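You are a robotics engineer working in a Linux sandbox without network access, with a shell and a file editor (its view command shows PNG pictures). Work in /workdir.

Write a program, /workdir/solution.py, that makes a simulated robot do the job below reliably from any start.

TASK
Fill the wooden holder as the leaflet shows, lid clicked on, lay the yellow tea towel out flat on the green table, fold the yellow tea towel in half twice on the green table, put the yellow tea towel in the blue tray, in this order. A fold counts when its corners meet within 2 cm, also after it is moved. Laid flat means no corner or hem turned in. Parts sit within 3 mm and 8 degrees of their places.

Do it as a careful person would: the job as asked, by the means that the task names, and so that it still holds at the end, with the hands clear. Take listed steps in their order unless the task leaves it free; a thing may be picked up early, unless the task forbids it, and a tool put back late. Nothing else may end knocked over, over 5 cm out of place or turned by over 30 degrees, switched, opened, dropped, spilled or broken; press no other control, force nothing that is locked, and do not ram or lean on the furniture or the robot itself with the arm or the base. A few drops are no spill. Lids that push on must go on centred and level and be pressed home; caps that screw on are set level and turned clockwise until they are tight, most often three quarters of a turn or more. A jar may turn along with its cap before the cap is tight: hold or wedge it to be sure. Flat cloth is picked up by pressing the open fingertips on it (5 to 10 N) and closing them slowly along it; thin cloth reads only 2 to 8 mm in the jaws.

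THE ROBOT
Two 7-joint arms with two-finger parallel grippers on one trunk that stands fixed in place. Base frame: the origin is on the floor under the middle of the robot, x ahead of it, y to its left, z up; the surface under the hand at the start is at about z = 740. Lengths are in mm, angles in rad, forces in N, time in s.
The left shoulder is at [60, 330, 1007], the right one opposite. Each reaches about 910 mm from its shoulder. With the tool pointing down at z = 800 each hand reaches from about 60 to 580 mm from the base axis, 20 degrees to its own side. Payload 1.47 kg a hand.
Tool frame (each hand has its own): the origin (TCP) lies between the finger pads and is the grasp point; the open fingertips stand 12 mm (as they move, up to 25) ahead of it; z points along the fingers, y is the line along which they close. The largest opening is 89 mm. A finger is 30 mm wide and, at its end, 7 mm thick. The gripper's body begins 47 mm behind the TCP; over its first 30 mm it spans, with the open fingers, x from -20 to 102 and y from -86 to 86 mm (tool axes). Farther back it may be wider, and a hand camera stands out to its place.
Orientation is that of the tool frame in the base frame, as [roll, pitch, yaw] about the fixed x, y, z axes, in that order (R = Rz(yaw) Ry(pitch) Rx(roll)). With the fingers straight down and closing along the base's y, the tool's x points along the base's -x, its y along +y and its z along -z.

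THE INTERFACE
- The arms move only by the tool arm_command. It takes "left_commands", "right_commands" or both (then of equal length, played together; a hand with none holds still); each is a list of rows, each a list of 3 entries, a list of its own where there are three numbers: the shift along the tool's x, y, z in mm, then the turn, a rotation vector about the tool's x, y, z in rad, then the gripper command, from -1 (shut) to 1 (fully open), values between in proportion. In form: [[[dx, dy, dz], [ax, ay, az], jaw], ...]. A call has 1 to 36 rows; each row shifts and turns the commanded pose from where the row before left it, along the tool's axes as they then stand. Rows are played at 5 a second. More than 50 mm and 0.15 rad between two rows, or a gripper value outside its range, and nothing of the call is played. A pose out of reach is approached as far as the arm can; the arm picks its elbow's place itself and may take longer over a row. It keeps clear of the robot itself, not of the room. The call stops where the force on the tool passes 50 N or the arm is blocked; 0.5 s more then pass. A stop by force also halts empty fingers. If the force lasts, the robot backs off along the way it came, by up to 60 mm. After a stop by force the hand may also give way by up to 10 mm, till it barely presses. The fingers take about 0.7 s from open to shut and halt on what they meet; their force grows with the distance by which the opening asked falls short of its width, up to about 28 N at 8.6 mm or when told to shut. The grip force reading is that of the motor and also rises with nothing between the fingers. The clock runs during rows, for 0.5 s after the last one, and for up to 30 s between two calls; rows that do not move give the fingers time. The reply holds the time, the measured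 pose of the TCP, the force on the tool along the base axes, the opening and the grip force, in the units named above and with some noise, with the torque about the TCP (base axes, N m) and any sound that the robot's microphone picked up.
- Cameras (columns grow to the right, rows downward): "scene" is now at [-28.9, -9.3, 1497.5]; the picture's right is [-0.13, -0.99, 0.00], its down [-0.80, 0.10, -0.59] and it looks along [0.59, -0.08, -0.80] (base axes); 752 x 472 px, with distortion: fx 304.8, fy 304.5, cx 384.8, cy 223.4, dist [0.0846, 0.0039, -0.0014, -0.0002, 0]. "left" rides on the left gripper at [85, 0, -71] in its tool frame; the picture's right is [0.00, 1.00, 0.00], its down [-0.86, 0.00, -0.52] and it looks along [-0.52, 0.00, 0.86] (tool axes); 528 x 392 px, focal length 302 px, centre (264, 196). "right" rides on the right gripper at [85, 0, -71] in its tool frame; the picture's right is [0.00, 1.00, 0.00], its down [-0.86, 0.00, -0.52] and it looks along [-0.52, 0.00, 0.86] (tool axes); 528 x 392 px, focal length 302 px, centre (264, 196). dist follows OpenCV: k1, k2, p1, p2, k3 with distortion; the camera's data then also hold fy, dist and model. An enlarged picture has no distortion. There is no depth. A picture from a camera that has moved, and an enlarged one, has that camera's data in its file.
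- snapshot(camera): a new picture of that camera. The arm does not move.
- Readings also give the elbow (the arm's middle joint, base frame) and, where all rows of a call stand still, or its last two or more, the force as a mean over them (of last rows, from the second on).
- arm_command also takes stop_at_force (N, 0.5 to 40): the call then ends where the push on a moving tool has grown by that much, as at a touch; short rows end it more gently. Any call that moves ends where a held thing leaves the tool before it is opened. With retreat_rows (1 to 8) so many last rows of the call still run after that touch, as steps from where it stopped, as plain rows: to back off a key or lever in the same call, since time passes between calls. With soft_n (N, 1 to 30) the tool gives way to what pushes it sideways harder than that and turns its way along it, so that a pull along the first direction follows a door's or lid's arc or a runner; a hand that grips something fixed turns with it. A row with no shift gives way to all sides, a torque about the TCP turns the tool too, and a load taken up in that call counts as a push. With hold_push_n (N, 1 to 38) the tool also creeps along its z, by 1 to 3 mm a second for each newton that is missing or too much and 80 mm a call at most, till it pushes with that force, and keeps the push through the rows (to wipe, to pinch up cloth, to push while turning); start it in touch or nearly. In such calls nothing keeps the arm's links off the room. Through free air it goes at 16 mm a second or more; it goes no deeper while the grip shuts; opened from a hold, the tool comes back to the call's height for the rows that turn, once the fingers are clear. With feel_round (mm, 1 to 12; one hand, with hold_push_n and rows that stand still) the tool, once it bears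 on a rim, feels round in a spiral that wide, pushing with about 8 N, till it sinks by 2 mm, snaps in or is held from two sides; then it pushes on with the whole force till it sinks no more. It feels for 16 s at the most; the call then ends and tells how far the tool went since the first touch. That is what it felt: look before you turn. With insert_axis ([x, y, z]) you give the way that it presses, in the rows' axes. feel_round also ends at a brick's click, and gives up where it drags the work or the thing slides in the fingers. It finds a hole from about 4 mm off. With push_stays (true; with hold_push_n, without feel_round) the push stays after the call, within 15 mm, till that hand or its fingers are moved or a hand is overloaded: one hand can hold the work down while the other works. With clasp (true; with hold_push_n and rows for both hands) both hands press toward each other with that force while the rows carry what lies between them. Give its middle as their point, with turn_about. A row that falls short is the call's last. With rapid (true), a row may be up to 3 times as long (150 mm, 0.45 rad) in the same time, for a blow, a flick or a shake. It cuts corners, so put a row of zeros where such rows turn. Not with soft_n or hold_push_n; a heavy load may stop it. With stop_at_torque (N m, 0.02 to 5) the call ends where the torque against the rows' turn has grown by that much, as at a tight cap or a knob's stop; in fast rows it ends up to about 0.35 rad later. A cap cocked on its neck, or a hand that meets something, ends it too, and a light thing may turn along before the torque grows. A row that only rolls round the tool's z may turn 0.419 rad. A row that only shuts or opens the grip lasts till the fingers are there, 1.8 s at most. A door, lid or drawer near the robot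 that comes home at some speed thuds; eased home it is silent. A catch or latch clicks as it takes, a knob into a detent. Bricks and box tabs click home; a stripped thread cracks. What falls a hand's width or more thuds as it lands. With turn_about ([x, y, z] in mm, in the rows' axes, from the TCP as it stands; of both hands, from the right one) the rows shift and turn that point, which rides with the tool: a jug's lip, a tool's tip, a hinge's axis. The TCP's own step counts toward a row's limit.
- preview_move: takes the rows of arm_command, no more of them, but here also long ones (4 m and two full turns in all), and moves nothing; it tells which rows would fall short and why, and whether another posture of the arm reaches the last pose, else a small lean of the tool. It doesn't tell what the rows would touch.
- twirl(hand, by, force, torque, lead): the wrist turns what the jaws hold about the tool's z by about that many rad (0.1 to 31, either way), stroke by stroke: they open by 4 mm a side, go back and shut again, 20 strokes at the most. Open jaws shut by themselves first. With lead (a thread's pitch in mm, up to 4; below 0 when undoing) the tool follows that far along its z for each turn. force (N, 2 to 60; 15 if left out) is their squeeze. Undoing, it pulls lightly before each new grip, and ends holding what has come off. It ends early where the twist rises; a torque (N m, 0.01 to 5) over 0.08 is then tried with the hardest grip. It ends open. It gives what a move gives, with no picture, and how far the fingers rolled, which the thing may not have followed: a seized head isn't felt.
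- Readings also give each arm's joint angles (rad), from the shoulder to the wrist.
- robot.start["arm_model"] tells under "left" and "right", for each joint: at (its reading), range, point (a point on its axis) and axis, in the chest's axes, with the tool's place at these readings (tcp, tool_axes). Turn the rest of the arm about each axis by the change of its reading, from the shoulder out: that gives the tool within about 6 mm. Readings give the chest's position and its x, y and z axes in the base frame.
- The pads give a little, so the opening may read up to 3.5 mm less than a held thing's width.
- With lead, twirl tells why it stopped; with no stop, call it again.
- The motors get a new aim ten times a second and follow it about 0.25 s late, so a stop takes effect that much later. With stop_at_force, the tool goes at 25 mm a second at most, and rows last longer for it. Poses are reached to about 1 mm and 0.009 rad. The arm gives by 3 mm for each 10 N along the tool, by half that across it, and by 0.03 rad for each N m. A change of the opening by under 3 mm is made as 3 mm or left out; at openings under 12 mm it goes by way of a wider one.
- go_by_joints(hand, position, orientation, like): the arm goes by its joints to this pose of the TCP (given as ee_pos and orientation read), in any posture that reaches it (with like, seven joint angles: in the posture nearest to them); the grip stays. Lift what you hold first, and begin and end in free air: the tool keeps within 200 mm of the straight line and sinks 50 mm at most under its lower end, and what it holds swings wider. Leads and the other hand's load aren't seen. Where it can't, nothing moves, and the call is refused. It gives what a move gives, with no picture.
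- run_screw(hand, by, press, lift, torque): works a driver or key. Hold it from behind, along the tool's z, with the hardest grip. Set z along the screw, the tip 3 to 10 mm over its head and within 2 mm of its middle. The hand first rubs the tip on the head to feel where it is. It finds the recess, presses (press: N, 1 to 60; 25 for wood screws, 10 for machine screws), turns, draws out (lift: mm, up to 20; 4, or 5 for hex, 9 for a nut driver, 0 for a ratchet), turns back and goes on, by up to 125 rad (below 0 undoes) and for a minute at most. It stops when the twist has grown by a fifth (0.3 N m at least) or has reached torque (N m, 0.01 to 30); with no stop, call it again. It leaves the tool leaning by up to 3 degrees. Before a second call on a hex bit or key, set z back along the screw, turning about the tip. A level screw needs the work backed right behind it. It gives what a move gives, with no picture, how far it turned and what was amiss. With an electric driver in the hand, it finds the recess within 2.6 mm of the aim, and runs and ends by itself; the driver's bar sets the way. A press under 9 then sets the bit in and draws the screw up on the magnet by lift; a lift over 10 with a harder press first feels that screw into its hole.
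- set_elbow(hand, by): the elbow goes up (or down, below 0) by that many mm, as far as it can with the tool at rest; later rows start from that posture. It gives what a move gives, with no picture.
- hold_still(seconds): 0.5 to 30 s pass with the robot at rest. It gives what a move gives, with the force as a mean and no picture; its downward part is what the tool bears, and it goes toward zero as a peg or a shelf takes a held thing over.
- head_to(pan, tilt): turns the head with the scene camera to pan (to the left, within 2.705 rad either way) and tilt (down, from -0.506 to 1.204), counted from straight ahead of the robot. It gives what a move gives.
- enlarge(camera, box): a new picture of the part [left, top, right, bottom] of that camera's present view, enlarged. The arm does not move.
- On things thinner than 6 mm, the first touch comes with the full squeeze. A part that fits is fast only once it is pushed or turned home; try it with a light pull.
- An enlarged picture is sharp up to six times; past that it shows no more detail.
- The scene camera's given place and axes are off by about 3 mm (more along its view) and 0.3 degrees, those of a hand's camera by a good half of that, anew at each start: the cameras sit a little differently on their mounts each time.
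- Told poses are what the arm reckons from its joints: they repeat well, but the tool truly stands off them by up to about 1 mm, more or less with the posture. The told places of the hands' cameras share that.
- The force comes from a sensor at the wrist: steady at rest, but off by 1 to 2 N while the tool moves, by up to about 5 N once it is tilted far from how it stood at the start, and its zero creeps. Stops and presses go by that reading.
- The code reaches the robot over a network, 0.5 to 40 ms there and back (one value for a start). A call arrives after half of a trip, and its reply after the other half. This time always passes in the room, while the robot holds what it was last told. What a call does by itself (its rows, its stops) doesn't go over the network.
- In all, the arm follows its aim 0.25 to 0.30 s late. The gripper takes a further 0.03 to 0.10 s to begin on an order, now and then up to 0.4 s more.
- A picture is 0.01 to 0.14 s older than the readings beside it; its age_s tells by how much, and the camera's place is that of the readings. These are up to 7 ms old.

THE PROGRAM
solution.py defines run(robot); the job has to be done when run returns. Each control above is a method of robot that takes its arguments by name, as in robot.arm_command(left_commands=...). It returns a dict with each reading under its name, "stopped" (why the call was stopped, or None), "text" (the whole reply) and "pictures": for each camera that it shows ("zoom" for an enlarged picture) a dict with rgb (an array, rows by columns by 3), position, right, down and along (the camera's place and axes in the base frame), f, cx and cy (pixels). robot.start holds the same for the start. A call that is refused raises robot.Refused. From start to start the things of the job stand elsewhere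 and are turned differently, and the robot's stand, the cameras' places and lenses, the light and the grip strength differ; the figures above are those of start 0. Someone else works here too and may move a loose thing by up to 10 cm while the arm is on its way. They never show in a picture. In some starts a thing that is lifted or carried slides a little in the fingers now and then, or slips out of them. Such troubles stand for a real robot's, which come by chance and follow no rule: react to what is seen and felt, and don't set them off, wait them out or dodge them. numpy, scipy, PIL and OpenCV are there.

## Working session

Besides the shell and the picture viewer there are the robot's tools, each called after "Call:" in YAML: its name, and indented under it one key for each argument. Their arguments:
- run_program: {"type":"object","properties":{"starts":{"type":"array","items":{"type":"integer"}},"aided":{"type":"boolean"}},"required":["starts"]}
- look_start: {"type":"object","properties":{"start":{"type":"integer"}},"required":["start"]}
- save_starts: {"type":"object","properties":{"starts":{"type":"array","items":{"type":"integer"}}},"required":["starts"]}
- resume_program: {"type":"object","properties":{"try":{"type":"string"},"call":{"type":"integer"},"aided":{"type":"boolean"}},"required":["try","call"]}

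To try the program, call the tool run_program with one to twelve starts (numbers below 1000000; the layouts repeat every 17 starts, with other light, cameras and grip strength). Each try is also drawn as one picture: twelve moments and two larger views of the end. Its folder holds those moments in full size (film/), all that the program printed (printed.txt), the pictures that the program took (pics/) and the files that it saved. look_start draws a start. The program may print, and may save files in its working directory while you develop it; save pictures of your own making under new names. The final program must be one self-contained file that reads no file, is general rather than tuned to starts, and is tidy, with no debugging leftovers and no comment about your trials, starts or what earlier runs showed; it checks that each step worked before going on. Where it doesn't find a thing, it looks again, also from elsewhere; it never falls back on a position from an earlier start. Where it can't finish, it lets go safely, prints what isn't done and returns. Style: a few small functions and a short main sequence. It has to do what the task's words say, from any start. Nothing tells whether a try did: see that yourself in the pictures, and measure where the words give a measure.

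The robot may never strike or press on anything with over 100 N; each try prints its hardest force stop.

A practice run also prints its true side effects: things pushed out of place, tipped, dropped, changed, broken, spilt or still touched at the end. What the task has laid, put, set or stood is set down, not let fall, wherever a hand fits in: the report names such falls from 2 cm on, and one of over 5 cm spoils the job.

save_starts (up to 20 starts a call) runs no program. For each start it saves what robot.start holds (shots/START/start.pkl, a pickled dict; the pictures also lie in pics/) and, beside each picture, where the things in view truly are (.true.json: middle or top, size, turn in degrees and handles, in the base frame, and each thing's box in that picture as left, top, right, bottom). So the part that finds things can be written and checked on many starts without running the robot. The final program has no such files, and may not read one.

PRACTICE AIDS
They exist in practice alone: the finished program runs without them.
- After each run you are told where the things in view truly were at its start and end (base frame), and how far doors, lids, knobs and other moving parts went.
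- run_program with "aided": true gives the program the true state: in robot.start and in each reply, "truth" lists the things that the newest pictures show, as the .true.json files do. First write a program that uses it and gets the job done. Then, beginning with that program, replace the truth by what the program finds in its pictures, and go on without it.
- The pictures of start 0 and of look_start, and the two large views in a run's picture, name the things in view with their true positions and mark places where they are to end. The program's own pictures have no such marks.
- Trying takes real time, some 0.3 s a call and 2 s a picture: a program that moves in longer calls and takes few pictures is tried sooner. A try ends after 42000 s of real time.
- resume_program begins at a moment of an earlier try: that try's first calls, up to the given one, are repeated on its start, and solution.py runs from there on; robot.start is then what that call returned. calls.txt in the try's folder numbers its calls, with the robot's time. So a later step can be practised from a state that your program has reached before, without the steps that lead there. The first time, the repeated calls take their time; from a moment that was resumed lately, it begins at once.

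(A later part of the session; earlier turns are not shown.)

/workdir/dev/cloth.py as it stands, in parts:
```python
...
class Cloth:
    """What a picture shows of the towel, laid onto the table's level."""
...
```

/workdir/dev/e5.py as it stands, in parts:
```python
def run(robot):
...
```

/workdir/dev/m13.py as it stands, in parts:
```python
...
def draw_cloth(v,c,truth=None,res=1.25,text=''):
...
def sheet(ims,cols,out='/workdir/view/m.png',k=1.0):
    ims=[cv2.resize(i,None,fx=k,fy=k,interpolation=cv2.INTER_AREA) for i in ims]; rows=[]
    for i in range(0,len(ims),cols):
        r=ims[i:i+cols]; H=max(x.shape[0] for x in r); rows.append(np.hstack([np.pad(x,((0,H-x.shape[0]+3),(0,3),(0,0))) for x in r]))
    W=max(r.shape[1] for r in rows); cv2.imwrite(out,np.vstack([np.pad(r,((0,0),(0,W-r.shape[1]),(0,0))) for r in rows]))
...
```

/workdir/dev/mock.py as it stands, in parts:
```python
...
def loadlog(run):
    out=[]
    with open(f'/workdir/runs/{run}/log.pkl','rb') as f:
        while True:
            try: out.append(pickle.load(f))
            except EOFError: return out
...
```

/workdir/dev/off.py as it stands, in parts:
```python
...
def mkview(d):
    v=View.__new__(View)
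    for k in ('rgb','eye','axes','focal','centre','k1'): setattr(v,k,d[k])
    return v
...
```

Call:
run_program:
  starts: [0,1,2,3,4,6,7,9,10,11,13,14]
  aided: true

```text
start 0: the program ran to its end; ended at 774 s after 445 calls; force stops 0; side effects: none; picture: runs/009_start0/film.png
truly, at the start (base frame, mm): wooden holder middle [677.0, 350.0, 769.0], turned 92.0 degrees; large pastry ring middle [560.0, 301.0, 748.0], turned 103.0 degrees; medium pastry ring middle [438.0, 254.0, 748.0], turned -90.0 degrees; small pastry ring middle [553.0, 500.0, 748.0], turned -46.0 degrees; tiny pastry ring middle [488.0, 334.0, 748.0], turned 146.0 degrees; round cake stamp middle [470.0, 419.0, 765.0], turned -35.0 degrees; square cake stamp middle [625.0, 127.0, 765.0], turned 79.0 degrees; triangular cake stamp middle [478.0, 477.0, 765.0], turned 80.0 degrees; oblong cake stamp middle [435.0, 347.0, 765.0], turned 64.0 degrees; dye pot middle [578.0, 381.0, 755.0], turned -71.0 degrees; dye pot lid middle [553.0, 166.0, 746.0], turned 74.0 degrees; yellow tea towel middle [661.0, -109.0, 762.0], its own corners [[556.0, -128.0, 741.0], [653.0, -205.0, 741.0], [801.0, -85.0, 741.0], [674.0, 2.0, 766.0]], 20% lying open; green table top [715.0, -50.0, 740.0], turned -90.0 degrees; tray top [600.0, -458.0, 744.0], turned -81.0 degrees
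truly, at the end (base frame, mm): wooden holder middle [677.0, 351.0, 769.0], turned 92.0 degrees; large pastry ring middle [680.0, 273.0, 766.0], turned 107.0 degrees; yellow tea towel middle [400.0, -78.0, 750.0], its own corners [[482.0, -30.0, 745.0], [399.0, 176.0, 764.0], [550.0, -146.0, 747.0], [399.0, -328.0, 750.0]], 36% lying open; green table top [715.0, -50.0, 740.0], turned -90.0 degrees; tray top [600.0, -458.0, 744.0], turned -81.0 degrees; blue tray middle [600.0, -458.0, 752.0], turned -81.0 degrees
the towel does not lie flat

start 1: the program ran to its end; ended at 454 s after 347 calls; force stops 0; side effects: ms towel on the floor; picture: runs/009_start1/film.png
truly, at the start (base frame, mm): wooden holder middle [656.0, 262.0, 769.0], turned -85.0 degrees; large pastry ring middle [508.0, 341.0, 748.0], turned -175.0 degrees; medium pastry ring middle [394.0, 538.0, 748.0], turned 17.0 degrees; small pastry ring middle [486.0, 130.0, 748.0], turned 95.0 degrees; tiny pastry ring middle [547.0, 471.0, 748.0], turned 55.0 degrees; round cake stamp middle [461.0, 425.0, 765.0], turned 66.0 degrees; square cake stamp middle [559.0, 185.0, 765.0], turned 27.0 degrees; triangular cake stamp middle [427.0, 334.0, 765.0], turned -67.0 degrees; oblong cake stamp middle [418.0, 231.0, 765.0], turned 119.0 degrees; dye pot middle [356.0, 446.0, 755.0], turned 173.0 degrees; dye pot lid middle [505.0, 551.0, 746.0], turned 38.0 degrees; yellow tea towel middle [574.0, -35.0, 758.0], its own corners [[475.0, -40.0, 741.0], [525.0, -146.0, 755.0], [757.0, 0.0, 741.0], [674.0, 132.0, 743.0]], 32% lying open; green table top [665.0, 0.0, 740.0], turned -90.0 degrees; tray top [617.0, -296.0, 744.0], turned -106.0 degrees; blue tray middle [617.0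, -296.0, 752.0], turned -106.0 degrees; holder leaflet middle [851.0, 328.0, 873.0], turned -85.0 degrees
truly, at the end (base frame, mm): wooden holder middle [656.0, 262.0, 769.0], turned -85.0 degrees; large pastry ring middle [649.0, 341.0, 766.0], turned -175.0 degrees; medium pastry ring middle [649.0, 340.0, 776.0], turned -14.0 degrees; small pastry ring middle [649.0, 340.0, 786.0], turned 121.0 degrees; tiny pastry ring middle [649.0, 340.0, 796.0], turned 38.0 degrees; round cake stamp middle [629.0, 278.0, 775.0], turned 48.0 degrees; square cake stamp middle [679.0, 283.0, 775.0], turned 5.0 degrees; triangular cake stamp middle [637.0, 226.0, 775.0], turned -85.0 degrees; oblong cake stamp middle [684.0, 231.0, 775.0], turned 96.0 degrees; dye pot middle [665.0, 175.0, 765.0], turned 132.0 degrees; dye pot lid middle [665.0, 175.0, 781.0], turned -3.0 degrees; yellow tea towel middle [329.0, 242.0, 16.0], its own corners [[272.0, 121.0, 14.0], [230.0, 263.0, 4.0], [297.0, 399.0, 1.0], [260.0, 328.0, 35.0]], 29% lying open; green table top [665.0, 0.0, 740.0], turned -90.0 degrees; tray top [216.0, 472.0, 5.0], turned -154.0 degrees
the towel is nowhere to be seen

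start 2: the program ran to its end; ended at 655 s after 393 calls; force stops 0; side effects: none; picture: runs/009_start2/film.png
truly, at the start (base frame, mm): wooden holder middle [686.0, 314.0, 769.0], turned -99.0 degrees; large pastry ring middle [475.0, 295.0, 748.0], turned 10.0 degrees; medium pastry ring middle [542.0, 523.0, 748.0], turned 18.0 degrees; small pastry ring middle [546.0, 115.0, 748.0], turned -160.0 degrees; tiny pastry ring middle [547.0, 214.0, 748.0], turned 79.0 degrees; round cake stamp middle [638.0, 472.0, 765.0], turned 109.0 degrees; square cake stamp middle [575.0, 409.0, 765.0], turned -58.0 degrees; triangular cake stamp middle [462.0, 562.0, 765.0], turned -26.0 degrees; oblong cake stamp middle [518.0, 374.0, 765.0], turned -89.0 degrees; dye pot middle [405.0, 73.0, 755.0], turned 179.0 degrees; dye pot lid middle [450.0, 388.0, 746.0], turned -165.0 degrees; yellow tea towel middle [530.0, -25.0, 760.0], its own corners [[450.0, -92.0, 741.0], [601.0, -119.0, 745.0], [663.0, 38.0, 741.0], [505.0, 100.0, 741.0]], 25% lying open; green table top [715.0, 0.0, 740.0], turned -90.0 degrees; tray top [595.0, -363.0, 744.0], turned -114.0 degrees; blue tray middle [595.0, -363.0, 752.0], turned -114.0 degrees
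truly, at the end (base frame, mm): wooden holder middle [687.0, 314.0, 769.0], turned -99.0 degrees; round cake stamp middle [665.0, 336.0, 775.0], turned 96.0 degrees; square cake stamp middle [715.0, 329.0, 775.0], turned -99.0 degrees; triangular cake stamp middle [660.0, 284.0, 775.0], turned -99.0 degrees; oblong cake stamp middle [707.0, 276.0, 775.0], turned -99.0 degrees; dye pot middle [674.0, 228.0, 765.0], turned -155.0 degrees; dye pot lid middle [674.0, 228.0, 781.0], turned 175.0 degrees; yellow tea towel middle [438.0, -9.0, 747.0], its own corners [[444.0, 271.0, 741.0], [576.0, 41.0, 744.0], [398.0, -272.0, 765.0], [571.0, -131.0, 741.0]], 43% lying open; green table top [715.0, 0.0, 740.0], turned -90.0 degrees; tray top [595.0, -363.0, 744.0], turned -114.0 degrees; blue tray middle [595.0, -363.0, 752.0], turned -114.0 degrees
the towel does not lie flat

start 3: the program ran to its end; ended at 399 s after 323 calls; force stops 0; side effects: none; picture: runs/009_start3/film.png
truly, at the start (base frame, mm): wooden holder middle [616.0, 383.0, 769.0], turned -88.0 degrees; large pastry ring middle [535.0, 178.0, 748.0], turned 67.0 degrees; medium pastry ring middle [455.0, 448.0, 748.0], turned 98.0 degrees; small pastry ring middle [446.0, 347.0, 748.0], turned -110.0 degrees; tiny pastry ring middle [418.0, 45.0, 748.0], turned -39.0 degrees; round cake stamp middle [367.0, 176.0, 765.0], turned 137.0 degrees; square cake stamp middle [359.0, 238.0, 765.0], turned -94.0 degrees; triangular cake stamp middle [361.0, 501.0, 765.0], turned 8.0 degrees; oblong cake stamp middle [356.0, 353.0, 765.0], turned 80.0 degrees; dye pot middle [342.0, 431.0, 755.0], turned -58.0 degrees; dye pot lid middle [288.0, 270.0, 746.0], turned -104.0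 degrees; yellow tea towel middle [490.0, -31.0, 759.0], its own corners [[401.0, -83.0, 741.0], [493.0, -152.0, 749.0], [631.0, 34.0, 741.0], [475.0, 99.0, 741.0]], 27% lying open; green table top [615.0, -50.0, 740.0], turned -90.0 degrees; tray top [488.0, -502.0, 744.0], turned -84.0 degrees
truly, at the end (base frame, mm): wooden holder middle [616.0, 383.0, 769.0], turned -87.0 degrees; round cake stamp middle [590.0, 401.0, 775.0], turned 172.0 degrees; triangular cake stamp middle [588.0, 352.0, 775.0], turned 33.0 degrees; oblong cake stamp middle [642.0, 351.0, 775.0], turned 93.0 degrees; dye pot middle [621.0, 297.0, 765.0], turned -81.0 degrees; dye pot lid middle [621.0, 297.0, 781.0], turned -93.0 degrees; yellow tea towel middle [490.0, -30.0, 759.0], its own corners [[401.0, -83.0, 741.0], [493.0, -152.0, 750.0], [632.0, 34.0, 741.0], [478.0, 104.0, 741.0]], 27% lying open; green table top [615.0, -50.0, 740.0], turned -90.0 degrees; tray top [488.0, -502.0, 744.0], turned -84.0 degrees; blue tray middle [488.0, -502.0, 752.0], turned -84.0 degrees
the towel does not lie flat

start 4: the program ran to its end; ended at 298 s after 234 calls; force stops 0; side effects: ms towel on the floor; picture: runs/009_start4/film.png
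truly, at the start (base frame, mm): wooden holder middle [765.0, 327.0, 769.0], turned -93.0 degrees; large pastry ring middle [594.0, 322.0, 748.0], turned -74.0 degrees; medium pastry ring middle [524.0, 179.0, 748.0], turned -94.0 degrees; small pastry ring middle [561.0, 510.0, 748.0], turned 23.0 degrees; tiny pastry ring middle [485.0, 248.0, 748.0], turned 26.0 degrees; round cake stamp middle [583.0, 433.0, 765.0], turned 172.0 degrees; square cake stamp middle [667.0, 309.0, 765.0], turned -38.0 degrees; triangular cake stamp middle [490.0, 520.0, 765.0], turned 100.0 degrees; oblong cake stamp middle [728.0, 510.0, 765.0], turned -168.0 degrees; dye pot middle [591.0, 163.0, 755.0], turned 86.0 degrees; dye pot lid middle [473.0, 441.0, 746.0], turned 11.0 degrees; yellow tea towel middle [622.0, -20.0, 759.0], its own corners [[523.0, -49.0, 741.0], [606.0, -118.0, 741.0], [767.0, 27.0, 741.0], [594.0, 87.0, 741.0]], 26% lying open; green table top [765.0, 0.0, 740.0], turned -90.0 degrees; tray top [620.0, -292.0, 744.0], turned -108.0 degrees; blue tray middle [620.0, -292.0, 752.0], turned -108.0 degrees
truly, at the end (base frame, mm): wooden holder middle [765.0, 327.0, 769.0], turned -92.0 degrees; large pastry ring middle [768.0, 406.0, 766.0], turned -68.0 degrees; medium pastry ring middle [768.0, 406.0, 776.0], turned -70.0 degrees; small pastry ring middle [769.0, 405.0, 786.0], turned 9.0 degrees; tiny pastry ring middle [768.0, 405.0, 796.0], turned 42.0 degrees; round cake stamp middle [741.0, 346.0, 775.0], turned 163.0 degrees; square cake stamp middle [791.0, 344.0, 775.0], turned -3.0 degrees; triangular cake stamp middle [735.0, 298.0, 775.0], turned 28.0 degrees; oblong cake stamp middle [789.0, 293.0, 775.0], turned 88.0 degrees; dye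 pot middle [762.0, 240.0, 765.0], turned 96.0 degrees; dye pot lid middle [762.0, 240.0, 781.0], turned -8.0 degrees; yellow tea towel middle [389.0, 502.0, 19.0], its own corners [[348.0, 469.0, 10.0], [453.0, 352.0, 1.0], [405.0, 693.0, 9.0], [407.0, 419.0, 1.0]], 18% lying open; green table top [765.0, 0.0, 740.0], turned -90.0 degrees; tray top [620.0, -292.0, 744.0], turned -108.0 degrees
the towel is nowhere to be seen

start 6: the program ran to its end; ended at 382 s after 320 calls; force stops 0; side effects: none; picture: runs/009_start6/film.png
truly, at the start (base frame, mm): wooden holder middle [591.0, 251.0, 769.0], turned 79.0 degrees; large pastry ring middle [430.0, 303.0, 748.0], turned -78.0 degrees; medium pastry ring middle [523.0, 474.0, 748.0], turned -172.0 degrees; small pastry ring middle [358.0, 222.0, 748.0], turned -178.0 degrees; tiny pastry ring middle [348.0, 100.0, 748.0], turned 161.0 degrees; round cake stamp middle [417.0, 371.0, 765.0], turned -101.0 degrees; square cake stamp middle [365.0, 152.0, 765.0], turned -107.0 degrees; triangular cake stamp middle [339.0, 298.0, 765.0], turned -110.0 degrees; oblong cake stamp middle [417.0, 153.0, 765.0], turned -70.0 degrees; dye pot middle [321.0, 424.0, 755.0], turned -70.0 degrees; dye pot lid middle [290.0, 217.0, 746.0], turned 85.0 degrees; yellow tea towel middle [443.0, -94.0, 760.0], its own corners [[332.0, -105.0, 741.0], [401.0, -201.0, 741.0], [599.0, -102.0, 741.0], [473.0, 30.0, 741.0]], 29% lying open; green table top [615.0, -50.0, 740.0], turned -90.0 degrees; tray top [600.0, -350.0, 744.0], turned -115.0 degrees; blue tray middle [600.0, -350.0, 752.0], turned -115.0 degrees; holder leaflet middle [809.0, 316.0, 873.0], turned -93.0 degrees
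truly, at the end (base frame, mm): wooden holder middle [591.0, 251.0, 769.0], turned 79.0 degrees; large pastry ring middle [577.0, 175.0, 766.0], turned -62.0 degrees; medium pastry ring middle [577.0, 175.0, 776.0], turned 140.0 degrees; small pastry ring middle [577.0, 174.0, 786.0], turned -175.0 degrees; tiny pastry ring middle [577.0, 175.0, 796.0], turned -138.0 degrees; round cake stamp middle [612.0, 228.0, 775.0], turned -113.0 degrees; square cake stamp middle [563.0, 238.0, 775.0], turned -101.0 degrees; triangular cake stamp middle [626.0, 276.0, 775.0], turned -160.0 degrees; oblong cake stamp middle [572.0, 290.0, 775.0], turned -101.0 degrees; dye pot middle [608.0, 337.0, 765.0], turned -84.0 degrees; dye pot lid middle [608.0, 337.0, 781.0], turned 111.0 degrees; yellow tea towel middle [368.0, 336.0, 752.0], its own corners [[370.0, 415.0, 743.0], [316.0, 467.0, 741.0], [288.0, 128.0, 741.0], [402.0, 170.0, 741.0]], 39% lying open; green table top [615.0, -50.0, 740.0], turned -90.0 degrees; tray top [600.0, -350.0, 744.0], turned -115.0 degrees; holder leaflet middle [809.0, 316.0, 873.0], turned -93.0 degrees
the towel does not lie flat

start 7: the program ran to its end; ended at 734 s after 453 calls; force stops 0; side effects: none; picture: runs/009_start7/film.png
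truly, at the start (base frame, mm): wooden holder middle [655.0, 288.0, 769.0], turned -87.0 degrees; large pastry ring middle [518.0, 339.0, 748.0], turned -12.0 degrees; medium pastry ring middle [620.0, 485.0, 748.0], turned -125.0 degrees; small pastry ring middle [537.0, 260.0, 748.0], turned 1.0 degrees; tiny pastry ring middle [466.0, 82.0, 748.0], turned -48.0 degrees; round cake stamp middle [461.0, 535.0, 765.0], turned 40.0 degrees; square cake stamp middle [398.0, 301.0, 765.0], turned 178.0 degrees; triangular cake stamp middle [429.0, 451.0, 765.0], turned 13.0 degrees; oblong cake stamp middle [399.0, 365.0, 765.0], turned 41.0 degrees; dye pot middle [366.0, 153.0, 755.0], turned 34.0 degrees; dye pot lid middle [506.0, 171.0, 746.0], turned -120.0 degrees; yellow tea towel middle [587.0, -55.0, 759.0], its own corners [[485.0, -65.0, 741.0], [556.0, -154.0, 770.0], [728.0, -47.0, 741.0], [652.0, 78.0, 741.0]], 26% lying open; green table top [665.0, 0.0, 740.0], turned -90.0 degrees; tray top [534.0, -362.0, 744.0], turned -99.0 degrees; blue tray middle [534.0, -362.0, 752.0], turned -99.0 degrees
truly, at the end (base frame, mm): wooden holder middle [656.0, 288.0, 769.0], turned -87.0 degrees; large pastry ring middle [652.0, 366.0, 766.0], turned -10.0 degrees; round cake stamp middle [630.0, 305.0, 775.0], turned 10.0 degrees; square cake stamp middle [680.0, 307.0, 775.0], turned -176.0 degrees; triangular cake stamp middle [628.0, 257.0, 775.0], turned 33.0 degrees; oblong cake stamp middle [683.0, 256.0, 775.0], turned 94.0 degrees; dye pot middle [661.0, 201.0, 765.0], turned 50.0 degrees; dye pot lid middle [661.0, 201.0, 781.0], turned -112.0 degrees; yellow tea towel middle [400.0, -73.0, 746.0], its own corners [[376.0, 191.0, 741.0], [485.0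, 24.0, 741.0], [398.0, -334.0, 745.0], [599.0, -124.0, 741.0]], 55% lying open; green table top [665.0, 0.0, 740.0], turned -90.0 degrees; tray top [464.0, -403.0, 744.0], turned -120.0 degrees; blue tray middle [464.0, -403.0, 752.0], turned -120.0 degrees
the towel does not lie flat

start 9: the program ran to its end; ended at 370 s after 299 calls; force stops 0; side effects: none; picture: runs/009_start9/film.png
truly, at the start (base frame, mm): wooden holder middle [761.0, 284.0, 769.0], turned -91.0 degrees; large pastry ring middle [627.0, 208.0, 748.0], turned -57.0 degrees; medium pastry ring middle [519.0, 405.0, 748.0], turned 91.0 degrees; small pastry ring middle [566.0, 86.0, 748.0], turned 103.0 degrees; tiny pastry ring middle [548.0, 252.0, 748.0], turned 161.0 degrees; round cake stamp middle [507.0, 479.0, 765.0], turned -123.0 degrees; square cake stamp middle [448.0, 356.0, 765.0], turned 57.0 degrees; triangular cake stamp middle [667.0, 336.0, 765.0], turned -136.0 degrees; oblong cake stamp middle [586.0, 393.0, 765.0], turned 99.0 degrees; dye pot middle [662.0, 474.0, 755.0], turned -25.0 degrees; dye pot lid middle [487.0, 265.0, 746.0], turned -109.0 degrees; yellow tea towel middle [717.0, -80.0, 760.0], its own corners [[635.0, -123.0, 741.0], [722.0, -200.0, 752.0], [864.0, -25.0, 741.0], [720.0, 72.0, 741.0]], 28% lying open; green table top [765.0, -50.0, 740.0], turned -90.0 degrees; tray top [605.0, -466.0, 744.0], turned -91.0 degrees
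truly, at the end (base frame, mm): wooden holder middle [761.0, 284.0, 769.0], turned -91.0 degrees; large pastry ring middle [762.0, 363.0, 766.0], turned -48.0 degrees; medium pastry ring middle [763.0, 363.0, 776.0], turned 97.0 degrees; small pastry ring middle [763.0, 363.0, 786.0], turned 130.0 degrees; tiny pastry ring middle [764.0, 362.0, 796.0], turned 173.0 degrees; round cake stamp middle [736.0, 303.0, 775.0], turned -143.0 degrees; square cake stamp middle [787.0, 302.0, 775.0], turned 90.0 degrees; triangular cake stamp middle [739.0, 251.0, 775.0], turned -91.0 degrees; oblong cake stamp middle [786.0, 249.0, 775.0], turned 89.0 degrees; dye pot middle [760.0, 197.0, 765.0], turned -44.0 degrees; dye pot lid middle [761.0, 197.0, 782.0], turned -111.0 degrees; yellow tea towel middle [717.0, -80.0, 760.0], its own corners [[635.0, -123.0, 741.0], [722.0, -200.0, 752.0], [864.0, -25.0, 741.0], [720.0, 72.0, 741.0]], 28% lying open; green table top [765.0, -50.0, 740.0], turned -90.0 degrees; tray top [605.0, -466.0, 744.0], turned -91.0 degrees; holder leaflet middle [979.0, 206.0, 873.0], turned -85.0 degrees; blue tray middle [605.0, -466.0, 752.0], turned -91.0 degrees
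the lid did not click

start 10: the program ran to its end; ended at 317 s after 256 calls; force stops 0; side effects: none; picture: runs/009_start10/film.png
truly, at the start (base frame, mm): wooden holder middle [767.0, 304.0, 769.0], turned -89.0 degrees; large pastry ring middle [685.0, 87.0, 748.0], turned -65.0 degrees; medium pastry ring middle [553.0, 75.0, 748.0], turned 56.0 degrees; small pastry ring middle [632.0, 283.0, 748.0], turned -10.0 degrees; tiny pastry ring middle [460.0, 15.0, 748.0], turned -58.0 degrees; round cake stamp middle [613.0, 360.0, 765.0], turned -69.0 degrees; square cake stamp middle [530.0, 313.0, 765.0], turned 70.0 degrees; triangular cake stamp middle [458.0, 381.0, 765.0], turned 121.0 degrees; oblong cake stamp middle [526.0, 242.0, 765.0], turned -163.0 degrees; dye pot middle [459.0, 300.0, 755.0], turned -99.0 degrees; dye pot lid middle [606.0, 428.0, 746.0], turned 73.0 degrees; yellow tea towel middle [652.0, -126.0, 760.0], its own corners [[578.0, -207.0, 741.0], [672.0, -240.0, 741.0], [771.0, -30.0, 741.0], [622.0, 39.0, 741.0]], 30% lying open; green table top [765.0, -100.0, 740.0], turned -90.0 degrees; tray top [668.0, -534.0, 744.0], turned -95.0 degrees
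truly, at the end (base frame, mm): wooden holder middle [767.0, 304.0, 769.0], turned -89.0 degrees; large pastry ring middle [765.0, 381.0, 766.0], turned -6.0 degrees; medium pastry ring middle [766.0, 382.0, 776.0], turned 87.0 degrees; small pastry ring middle [766.0, 381.0, 786.0], turned -1.0 degrees; tiny pastry ring middle [766.0, 382.0, 796.0], turned -15.0 degrees; round cake stamp middle [742.0, 320.0, 775.0], turned -73.0 degrees; square cake stamp middle [792.0, 321.0, 775.0], turned 91.0 degrees; triangular cake stamp middle [740.0, 265.0, 775.0], turned 151.0 degrees; oblong cake stamp middle [793.0, 270.0, 775.0], turned -88.0 degrees; dye pot middle [770.0, 217.0, 765.0], turned -104.0 degrees; dye pot lid middle [770.0, 217.0, 782.0], turned 49.0 degrees; yellow tea towel middle [652.0, -126.0, 760.0], its own corners [[578.0, -207.0, 741.0], [672.0, -240.0, 741.0], [771.0, -30.0, 741.0], [622.0, 39.0, 741.0]], 30% lying open; green table top [765.0, -100.0, 740.0], turned -90.0 degrees; tray top [668.0, -534.0, 744.0], turned -95.0 degrees; holder leaflet middle [960.0, 235.0, 873.0], turned -92.0 degrees
the lid did not click

start 11: the program ran to its end; ended at 646 s after 430 calls; force stops 0; side effects: none; picture: runs/009_start11/film.png
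truly, at the start (base frame, mm): wooden holder middle [720.0, 318.0, 769.0], turned -78.0 degrees; large pastry ring middle [523.0, 335.0, 748.0], turned -78.0 degrees; medium pastry ring middle [511.0, 421.0, 748.0], turned -74.0 degrees; small pastry ring middle [603.0, 367.0, 748.0], turned 146.0 degrees; tiny pastry ring middle [589.0, 32.0, 748.0], turned 135.0 degrees; round cake stamp middle [654.0, 121.0, 765.0], turned -144.0 degrees; square cake stamp middle [604.0, 137.0, 765.0], turned -117.0 degrees; triangular cake stamp middle [597.0, 278.0, 765.0], turned -71.0 degrees; oblong cake stamp middle [520.0, 85.0, 765.0], turned 120.0 degrees; dye pot middle [592.0, 455.0, 755.0], turned 144.0 degrees; dye pot lid middle [514.0, 254.0, 746.0], turned 62.0 degrees; yellow tea towel middle [620.0, -151.0, 759.0], its own corners [[512.0, -153.0, 741.0], [609.0, -231.0, 763.0], [768.0, -154.0, 742.0], [682.0, -29.0, 741.0]], 26% lying open; green table top [765.0, -100.0, 740.0], turned -90.0 degrees; tray top [702.0, -489.0, 744.0], turned -71.0 degrees
truly, at the end (base frame, mm): wooden holder middle [720.0, 318.0, 769.0], turned -78.0 degrees; large pastry ring middle [705.0, 394.0, 766.0], turned -101.0 degrees; medium pastry ring middle [705.0, 394.0, 776.0], turned -80.0 degrees; small pastry ring middle [705.0, 394.0, 786.0], turned 150.0 degrees; tiny pastry ring middle [705.0, 394.0, 796.0], turned 170.0 degrees; round cake stamp middle [692.0, 330.0, 775.0], turned -124.0 degrees; square cake stamp middle [741.0, 340.0, 775.0], turned -78.0 degrees; triangular cake stamp middle [707.0, 280.0, 775.0], turned -78.0 degrees; oblong cake stamp middle [752.0, 289.0, 775.0], turned 102.0 degrees; dye pot middle [739.0, 233.0, 765.0], turned 121.0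 degrees; dye pot lid middle [739.0, 233.0, 781.0], turned 63.0 degrees; yellow tea towel middle [656.0, -150.0, 742.0], its own corners [[426.0, -11.0, 763.0], [442.0, -306.0, 742.0], [887.0, -279.0, 741.0], [861.0, 23.0, 741.0]], 93% lying open; green table top [765.0, -100.0, 740.0], turned -90.0 degrees; tray top [702.0, -489.0, 744.0], turned -71.0 degrees; holder leaflet middle [965.0, 208.0, 873.0], turned -83.0 degrees
the towel does not lie flat

start 13: the program ran to its end; ended at 405 s after 363 calls; force stops 0; side effects: ms pot is still touched; picture: runs/009_start13/film.png
truly, at the start (base frame, mm): wooden holder middle [575.0, 172.0, 769.0], turned -92.0 degrees; large pastry ring middle [336.0, 275.0, 748.0], turned 72.0 degrees; medium pastry ring middle [525.0, 387.0, 748.0], turned -121.0 degrees; small pastry ring middle [417.0, 167.0, 748.0], turned -6.0 degrees; tiny pastry ring middle [307.0, 21.0, 748.0], turned -160.0 degrees; round cake stamp middle [404.0, 232.0, 765.0], turned 107.0 degrees; square cake stamp middle [472.0, 242.0, 765.0], turned 146.0 degrees; triangular cake stamp middle [478.0, 134.0, 765.0], turned 110.0 degrees; oblong cake stamp middle [453.0, 80.0, 765.0], turned -33.0 degrees; dye pot middle [354.0, 393.0, 755.0], turned -160.0 degrees; dye pot lid middle [445.0, 350.0, 746.0], turned 121.0 degrees; yellow tea towel middle [535.0, -128.0, 759.0], its own corners [[452.0, -205.0, 741.0], [564.0, -243.0, 741.0], [671.0, -49.0, 743.0], [504.0, 4.0, 741.0]], 30% lying open; green table top [615.0, -100.0, 740.0], turned -90.0 degrees; tray top [546.0, -438.0, 744.0], turned -91.0 degrees; blue tray middle [546.0, -438.0, 752.0], turned -91.0 degrees
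truly, at the end (base frame, mm): wooden holder middle [571.0, 174.0, 769.0], turned -94.0 degrees; large pastry ring middle [576.0, 251.0, 766.0], turned 71.0 degrees; medium pastry ring middle [576.0, 252.0, 776.0], turned -137.0 degrees; small pastry ring middle [577.0, 251.0, 786.0], turned 19.0 degrees; tiny pastry ring middle [577.0, 252.0, 796.0], turned -118.0 degrees; round cake stamp middle [548.0, 194.0, 775.0], turned 105.0 degrees; square cake stamp middle [597.0, 190.0, 775.0], turned 177.0 degrees; triangular cake stamp middle [540.0, 138.0, 775.0], turned 147.0 degrees; oblong cake stamp middle [594.0, 138.0, 775.0], turned -93.0 degrees; dye pot middle [568.0, 87.0, 772.0], turned 165.0 degrees; dye pot lid middle [445.0, 350.0, 746.0], turned 121.0 degrees; yellow tea towel middle [535.0, -128.0, 759.0], its own corners [[452.0, -205.0, 741.0], [564.0, -243.0, 741.0], [671.0, -49.0, 743.0], [504.0, 4.0, 741.0]], 30% lying open; green table top [615.0, -100.0, 740.0], turned -90.0 degrees; tray top [546.0, -438.0, 744.0], turned -91.0 degrees; holder leaflet middle [789.0, 198.0, 873.0], turned -76.0 degrees; blue tray middle [546.0, -438.0, 752.0], turned -91.0 degrees
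the dye pot does not go into its seat

start 14: the program ran to its end; ended at 396 s after 325 calls; force stops 0; side effects: ms towel on the floor; picture: runs/009_start14/film.png
truly, at the start (base frame, mm): wooden holder middle [684.0, 386.0, 769.0], turned -90.0 degrees; large pastry ring middle [432.0, 34.0, 748.0], turned 30.0 degrees; medium pastry ring middle [626.0, 139.0, 748.0], turned -53.0 degrees; small pastry ring middle [415.0, 147.0, 748.0], turned 141.0 degrees; tiny pastry ring middle [561.0, 416.0, 748.0], turned -170.0 degrees; round cake stamp middle [550.0, 491.0, 765.0], turned 56.0 degrees; square cake stamp middle [518.0, 170.0, 765.0], turned -93.0 degrees; triangular cake stamp middle [391.0, 252.0, 765.0], turned -90.0 degrees; oblong cake stamp middle [559.0, 268.0, 765.0], turned -130.0 degrees; dye pot middle [585.0, 345.0, 755.0], turned 0.0 degrees; dye pot lid middle [483.0, 286.0, 746.0], turned 12.0 degrees; yellow tea towel middle [629.0, -91.0, 760.0], its own corners [[531.0, -128.0, 741.0], [621.0, -206.0, 754.0], [764.0, -40.0, 741.0], [644.0, 44.0, 741.0]], 26% lying open; green table top [715.0, -50.0, 740.0], turned -90.0 degrees; tray top [556.0, -425.0, 744.0], turned -89.0 degrees; blue tray middle [556.0, -425.0, 752.0], turned -89.0 degrees
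truly, at the end (base frame, mm): wooden holder middle [684.0, 386.0, 769.0], turned -90.0 degrees; large pastry ring middle [685.0, 465.0, 766.0], turned 81.0 degrees; medium pastry ring middle [685.0, 465.0, 776.0], turned -22.0 degrees; small pastry ring middle [686.0, 465.0, 786.0], turned -179.0 degrees; tiny pastry ring middle [685.0, 464.0, 796.0], turned -168.0 degrees; round cake stamp middle [659.0, 404.0, 775.0], turned 45.0 degrees; square cake stamp middle [709.0, 404.0, 775.0], turned -91.0 degrees; triangular cake stamp middle [661.0, 352.0, 775.0], turned -91.0 degrees; oblong cake stamp middle [709.0, 352.0, 775.0], turned -90.0 degrees; dye pot middle [685.0, 299.0, 765.0], turned -3.0 degrees; dye pot lid middle [685.0, 299.0, 781.0], turned 15.0 degrees; yellow tea towel middle [346.0, 471.0, 13.0], its own corners [[458.0, 647.0, 1.0], [336.0, 464.0, 1.0], [374.0, 336.0, 11.0], [374.0, 457.0, 11.0]], 25% lying open; green table top [715.0, -50.0, 740.0], turned -90.0 degrees; tray top [556.0, -425.0, 744.0], turned -89.0 degrees; blue tray middle [556.0, -425.0, 752.0], turned -89.0 degrees
the towel is nowhere to be seen
```

```bash
cd /workdir/runs; sed -n '/PART1 DONE/,$p' 009_start11/notes.txt | grep -v "pinched\|place" | sed 's/np.float64//g; s/array//g' | cut -c1-200 | head -60
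```

```text
[278 321s] PART1 DONE real 427.75 scene error [-0.32  0.8  -4.36] levels [739.6  739.02 738.83 738.65 738.47 739.09 739.03 738.7  738.98 738.11 738.25 739.28]
[282 325s] OBSERVE area 36 [0.67, 0.08, 0.07, 0.06, 0.05] [[512, -153, 741], [609, -231, 763], [768, -154, 742], [682, -29, 741]] open 0.26 top 808.0 sides [126. 178. 152. 210.]
[284 329s] pinch left [682.22 -27.45] 0.67 [(([ 0.59, -0.23]), (0.65))] [-1.25  0.05 -0.14]
[288 347s] LOST [0.0] stopped in row 2 (left hand): the held thing left the tool; the commanded pose is now the measured one
[293 353s] OBSERVE area 37 [0.56, 0.08, 0.07, 0.06, 0.05] [[512, -153, 741], [609, -231, 763], [768, -154, 742], [688, -25, 741]] open 0.26 top 808.0 sides [126. 178. 152. 218.]
[295 358s] pinch left [689.64 -26.21] 0.56 [(([0.49, 1.23]), (0.57))] [-1.11  0.07 -0.13]
[301 373s]   hanging 0 [[561, -111, 882], [520, -169, 784], [520, -150, 1037], [522, -112, 1302]] open 0.12 top 1315.0 sides [121. 254. 268. 422.]
[307 387s] OBSERVE area 47 [0.26, 0.23, 0.19, 0.08, 0.07] [[522, 160, 741], [428, 131, 559], [547, 292, 741], [510, 496, 741]] open 0.39 top 770.0 sides [207. 271. 207. 336.]
[309 390s] pinch left [416.52 120.64] 0.19 [(([ 0. , -1.7]), (0.17))] [0.98 0.   0.  ]
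[316 407s]   hanging 0 [[545, -95, 956], [512, -148, 1092], [515, -157, 1138], [569, -183, 973]] open 0.11 top 1324.0 sides [150.  47. 176.  93.]
[322 419s] OBSERVE area 52 [0.56, 0.24, 0.11, 0.06] [[505, 162, 741], [478, 252, 741], [491, 294, 741], [506, 85, 742]] open 0.34 top 772.0 sides [ 94.  44. 210.  77.]
[324 423s] pinch left [506.52  84.59] 0.56 [(([-1.95, -1.14]), (0.38))] [1.43 0.   0.  ]
[329 435s] LOST [0.0] stopped in row 15 (left hand): the held thing left the tool; the commanded pose is now the measured one
[334 440s] OBSERVE area 56 [0.4, 0.34, 0.19, 0.06, 0.05] [[501, 154, 741], [491, 258, 741], [467, 304, 741], [556, 37, 741]] open 0.37 top 775.0 sides [104.  52. 281. 129.]
[336 444s] pinch left [489.08 426.79] 0.34 [(([-12.97,  -4.45]), (0.17))] [-1.3  0.   0. ]
[342 457s] pinch right [557.29  34.65] 0.4 [(([-0.8 ,  3.58]), (0.37))] [1.58 0.   0.  ]
[346 470s] LOST [3.5, 0.0] None
[352 478s] OBSERVE area 54 [0.45, 0.19, 0.19, 0.06] [[501, 156, 741], [489, 265, 741], [463, 311, 741], [563, 39, 741]] open 0.36 top 773.0 sides [110.  53. 290. 132.]
[354 482s] pinch left [564.77  37.61] 0.45 [(([-0.49,  2.65]), (0.48))] [-1.46  0.    0.  ]
[361 499s]   hanging 0 [[505, -139, 907], [516, -84, 823], [527, -169, 1058], [522, -110, 1321]] open 0.13 top 1325.0 sides [101. 250. 270. 415.]
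[367 512s] OBSERVE area 63 [0.44, 0.35, 0.13, 0.08, 0.08] [[499, 57, 743], [481, 46, 741], [598, 206, 741], [493, 477, 762]] open 0.46 top 776.0 sides [ 21. 198. 291. 420.]
[369 516s] pinch left [506.73 490.35] 0.03 [(([-21.77,  -1.05]), (0.07))] [-1.23  0.    0.  ]
[375 528s] pinch right [618.86 210.48] 0.35 [(([-2.13,  0.12]), (0.56))] [0.33 0.28 0.1 ]
[382 547s] stopped stopped in row 4 (right hand): the force on the tool changed by as much as was asked; the commanded 
[383 547s]   stretched 265.7 [[496, -26, 805], [430, -262, 871], [515, -259, 1206], [488, 26, 1225]] open 0.13 top 1237.0 sides [254. 346. 287. 423.]
[386 559s]   laid 265.7 [[431, -12, 741], [471, -315, 763], [898, -255, 761], [857, 23, 767]] open 0.91 top 771.0 sides [306. 431. 281. 428.]
[392 568s] OBSERVE area 140 [0.73, 0.24, 0.19, 0.18] [[431, -12, 741], [471, -316, 763], [904, -265, 741], [875, 24, 742]] open 0.96 top 763.0 sides [307. 437. 290. 445.]
[394 572s] pinch left [431.33 -11.56] 0.73 [(([-1.98,  1.49]), (0.56))] [-0.7  0.   0. ]
[400 584s] pinch right [ 481.5  -325.27] 0.18 [] [1.13 0.   0.  ]
[404 597s] LOST [2.3, 0.0] stopped in row 2 (right hand): the held thing left the tool; the commanded pose is now the measured one
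[410 604s] OBSERVE area 138 [0.61, 0.36, 0.33, 0.25] [[429, -11, 752], [453, -312, 750], [899, -272, 741], [870, 26, 741]] open 0.95 top 752.0 sides [302. 448. 299. 443.]
[412 609s] pinch left [430.92 -15.57] 0.25 [(([-2.89,  4.73]), (0.24))] [-0.68  0.    0.  ]
[418 621s] pinch right [ 458.86 -316.66] 0.61 [(([-13.22,   4.39]), (0.58))] [0.87 0.   0.  ]
[422 634s] LOST [2.3, 0.0] None
[428 641s] OBSERVE area 135 [0.68, 0.33, 0.27, 0.18] [[426, -11, 763], [442, -306, 742], [887, -279, 741], [861, 23, 741]] open 0.93 top 763.0 sides [296. 446. 303. 437.]
[430 646s] pinch left [869.41  24.11] 0.27 [(([-5.09, -1.05]), (0.5))] [0.04 0.85 0.03]
[430 646s] NOT THERE
[430 646s] TROUBLE the towel does not lie flat
[430 646s] real 1366.08
```

```bash
cd /workdir/dev; cat > m15.py <<'EOF'
from m13 import *
# usage: m15.py run [first] [last] : sheet of observations
ims=[]
for a in sys.argv[2:]:
    run,*rng=a.split(':'); lo,hi=(int(rng[0]),int(rng[1])) if rng else (0,9999)
    for d in loadlog(run):
        if 'low' in d and lo<=d['n']<=hi:
            v=mkview(d); c=Cloth(v,d['low']-[30,0],d['high']); T=np.array(d['truth']['own_corners']) if d.get('truth') else None
            ims.append(draw_cloth(v,c,T,text=f"{run[9:]}:{d['n']}"))
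sheet(ims,int(sys.argv[1]),k=0.62)
EOF
python3 m15.py 6 009_start11 009_start7
```

```text
(no output)
```

View /workdir/view/m.png

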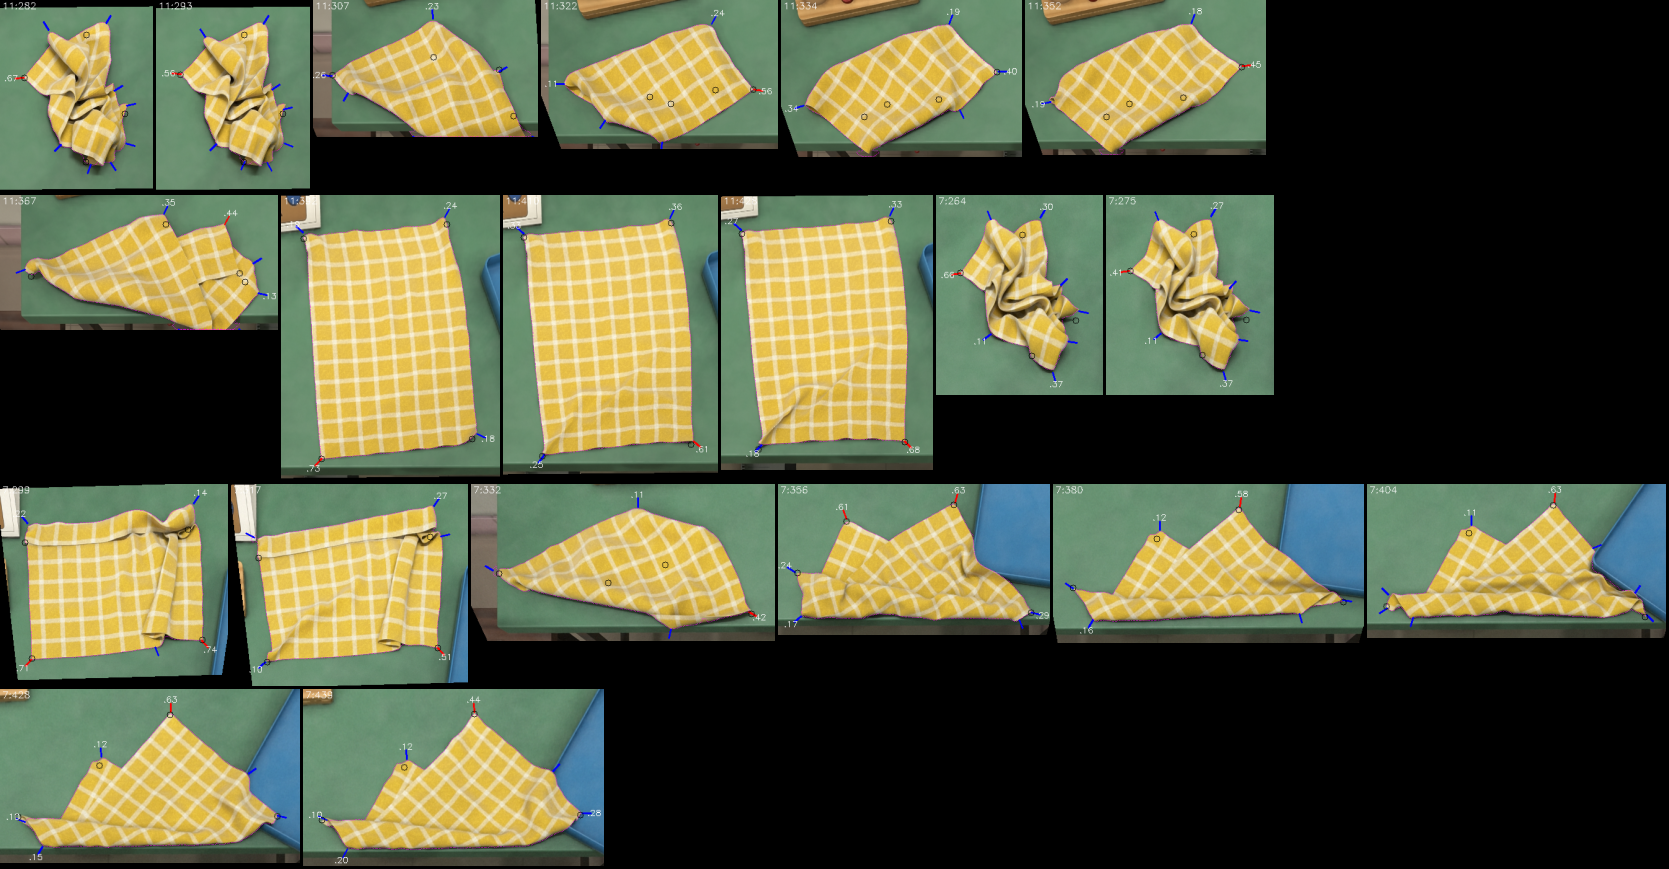

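```bash
cd /workdir/runs; for r in 0 1 2 3 4 6 7 11 14; do echo == $r; sed -n '/PART1 DONE/,$p' 009_start$r/notes.txt | grep -E "pinch|LOST|NOT THERE|stretched|hanging" | sed 's/np.float64//g; s/array//g' | python3 -c "
import sys,re
out=[]
for l in sys.stdin:
    m=re.match(r'\[(\d+) (\d+)s\] +(\w+)',l); n,t,k=m.groups()
    if k=='pinch':
        q=re.search(r'\] ([\d.]+) \[',l[14:]).group(1); p=l.rsplit('[',1)[1].strip(']\n').split(); t0=int(t)
        out.append(f'| {n}{l.split()[3][0]} q{q} p{(float(p[1])**2+float(p[2])**2)**.5:.1f}')
    elif k=='pinched':
        z=l.split('[')[2].split(',')[2].split(']')[0]; out.append(f'z{z.strip()} {int(t)-t0}s w'+l.split('w=')[1].split()[0]+('STOP' if 'STOP' in l else ''))
    elif k=='LOST': out.append('LOST'+n+l.split('LOST')[1].split(']')[0]+']')
    elif k=='stretched': out.append('S'+l.split()[3])
    else: out.append(k)
print(' '.join(out))
"; done
```

```text
== 0
| 257l q0.06 p0.0 z766.3 7s w6.3 hanging | 271l q0.09 p0.0 z768.6 12s w2.6 hanging | 285l q0.5 p0.0 z767.2 13s w3.3 hanging | 299l q0.08 p0.0 z767.6 12s w2.3 | 305r q0.47 p0.0 z766.0 7s w2.3 S260.02 | 323l q0.56 p0.3 z769.2 17s w2.3 hanging | 337l q0.26 p0.0 z766.6 6s w3.6 | 343r q0.14 p0.0 z765.9 12s w1.7 S555.68 | 361l q0.04 p0.0 z765.4 11s w10.9 | 367r q0.69 p0.0 z765.9 7s w2.3 S276.04 | 385l q0.07 p0.0 z766.9 8s w3.6 | 391r q0.14 p0.3 z768.6 12s w2.3 S509.38 | 409l q0.5 p0.0 z766.5 7s w2.3 | 415r q0.71 p0.0 z766.0 11s w0.0 LOST419 [2.3, 0.0] | 427l q0.33 p0.0 z766.8 12s w2.3 | 433r q0.39 p0.0 z766.4 7s w2.0 S531.19
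== 1
| 299l q0.58 p0.0 z766.2 7s w0.0 LOST303 [0.0] | 310l q0.42 p0.0 z766.4 8s w2.4 | 316r q0.04 p0.0 z773.8 7s w6.8 S281.15 | 335l q0.3 p0.0 z771.1 7s w18.7 hanging
== 2
| 221l q0.5 p0.0 z766.1 8s w1.2 LOST226 [0.0] | 233l q0.21 p0.0 z765.9 7s w0.0 LOST237 [0.0] | 244l q0.41 p0.0 z765.9 7s w2.4 | 250r q0.44 p0.0 z766.0 6s w0.0 LOST254 [2.4, 0.0] | 262l q0.4 p0.0 z765.9 8s w2.4 | 268r q0.44 p0.0 z766.6 7s w2.4 S542.85 | 286l q0.16 p0.0 z766.2 7s w1.2 | 292r q0.66 p0.0 z766.3 7s w2.1 LOST298 [0.0, 2.1] | 307l q0.26 p0.0 z766.1 7s w2.1 hanging | 322l q0.69 p0.0 z766.0 7s w2.1 hanging | 337l q0.53 p0.0 z766.0 7s w2.4 hanging | 351l q0.06 p0.0 z764.9 10s w12.3 | 357r q0.15 p0.0 z766.9 12s w5.1 S523.13 | 375l q0.08 p0.0 z764.3 16s w3.6 | 381r q0.22 p0.0 z766.1 7s w2.4 S555.65
== 3
| 278l q0.11 p0.0 NOT | 283l q0.1 p0.0 NOT | 288l q0.1 p0.0 NOT | 293l q0.1 p0.0 NOT | 298l q0.1 p0.0 NOT | 303l q0.1 p0.0 NOT | 308l q0.1 p0.0 NOT | 313l q0.1 p0.0 NOT | 318l q0.1 p0.0 NOT | 323l q0.1 p0.0 NOT
== 4
| 223l q0.21 p0.0 z766.6 9s w3.6 hanging
== 6
| 265l q0.09 p0.0 z767.7 12s w8.4 hanging | 280l q0.04 p0.0 NOT | 285l q0.04 p0.0 NOT | 290l q0.04 p0.0 NOT | 295l q0.04 p0.0 NOT | 300l q0.04 p0.0 NOT | 305l q0.04 p0.0 NOT | 310l q0.04 p0.0 NOT | 315l q0.04 p0.0 NOT | 320l q0.04 p0.0 NOT
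== 7
| 266l q0.66 p0.0 z765.2 12s w0.0 LOST270 [0.0] | 277l q0.41 p0.0 z765.4 8s w2.3 | 283r q0.37 p0.0 z769.4 12s w8.3 S304.53 | 301l q0.71 p0.0 z765.5 8s w2.3 | 307r q0.74 p0.0 z766.0 8s w0.0 LOST311 [2.3, 0.0] | 319l q0.51 p0.2 z767.6 8s w2.3 hanging | 334l q0.02 p0.0 z765.5 8s w11.7 | 340r q0.43 p0.0 z765.9 12s w1.6 S572.5 | 358l q0.63 p0.0 z765.8 7s w2.9 | 364r q0.63 p0.0 z766.2 8s w2.9 S548.18 | 382l q0.09 p0.0 z766.2 7s w7.5 | 388r q0.08 p0.0 z769.0 12s w5.2 S552.48 | 406l q0.05 p0.0 z764.1 13s w2.3 | 412r q0.06 p0.0 z790.5 7s w2.1 S533.83 | 430l q0.63 p0.0 z765.4 12s w0.0 LOST434 [0.0] | 441l q0.44 p0.0 z765.5 8s w2.3 | 447r q0.28 p0.0 z770.2 6s w0.0 LOST451 [2.3, 0.0]
== 11
| 284l q0.67 p0.1 z768.0 17s w8.2 LOST288 [0.0] | 295l q0.56 p0.1 z767.9 8s w2.3 hanging | 309l q0.19 p0.0 z767.5 7s w2.0 hanging | 324l q0.56 p0.0 z766.3 7s w2.0 LOST329 [0.0] | 336l q0.34 p0.0 z766.5 7s w3.5 | 342r q0.4 p0.0 z766.0 12s w0.0 LOST346 [3.5, 0.0] | 354l q0.45 p0.0 z766.4 7s w2.3 hanging | 369l q0.03 p0.0 z764.9 7s w2.0 | 375r q0.35 p0.3 z770.8 8s w3.1 S265.7 | 394l q0.73 p0.0 z766.2 7s w2.3 | 400r q0.18 p0.0 z766.7 12s w8.6 LOST404 [2.3, 0.0] | 412l q0.25 p0.0 z766.3 8s w2.3 | 418r q0.61 p0.0 z766.0 12s w0.0 LOST422 [2.3, 0.0] | 430l q0.27 p0.9 NOT
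== 14
| 303l q0.38 p0.0 z766.1 12s w0.0 LOST307 [0.0] | 314l q0.56 p0.0 z766.4 7s w2.4 hanging
```

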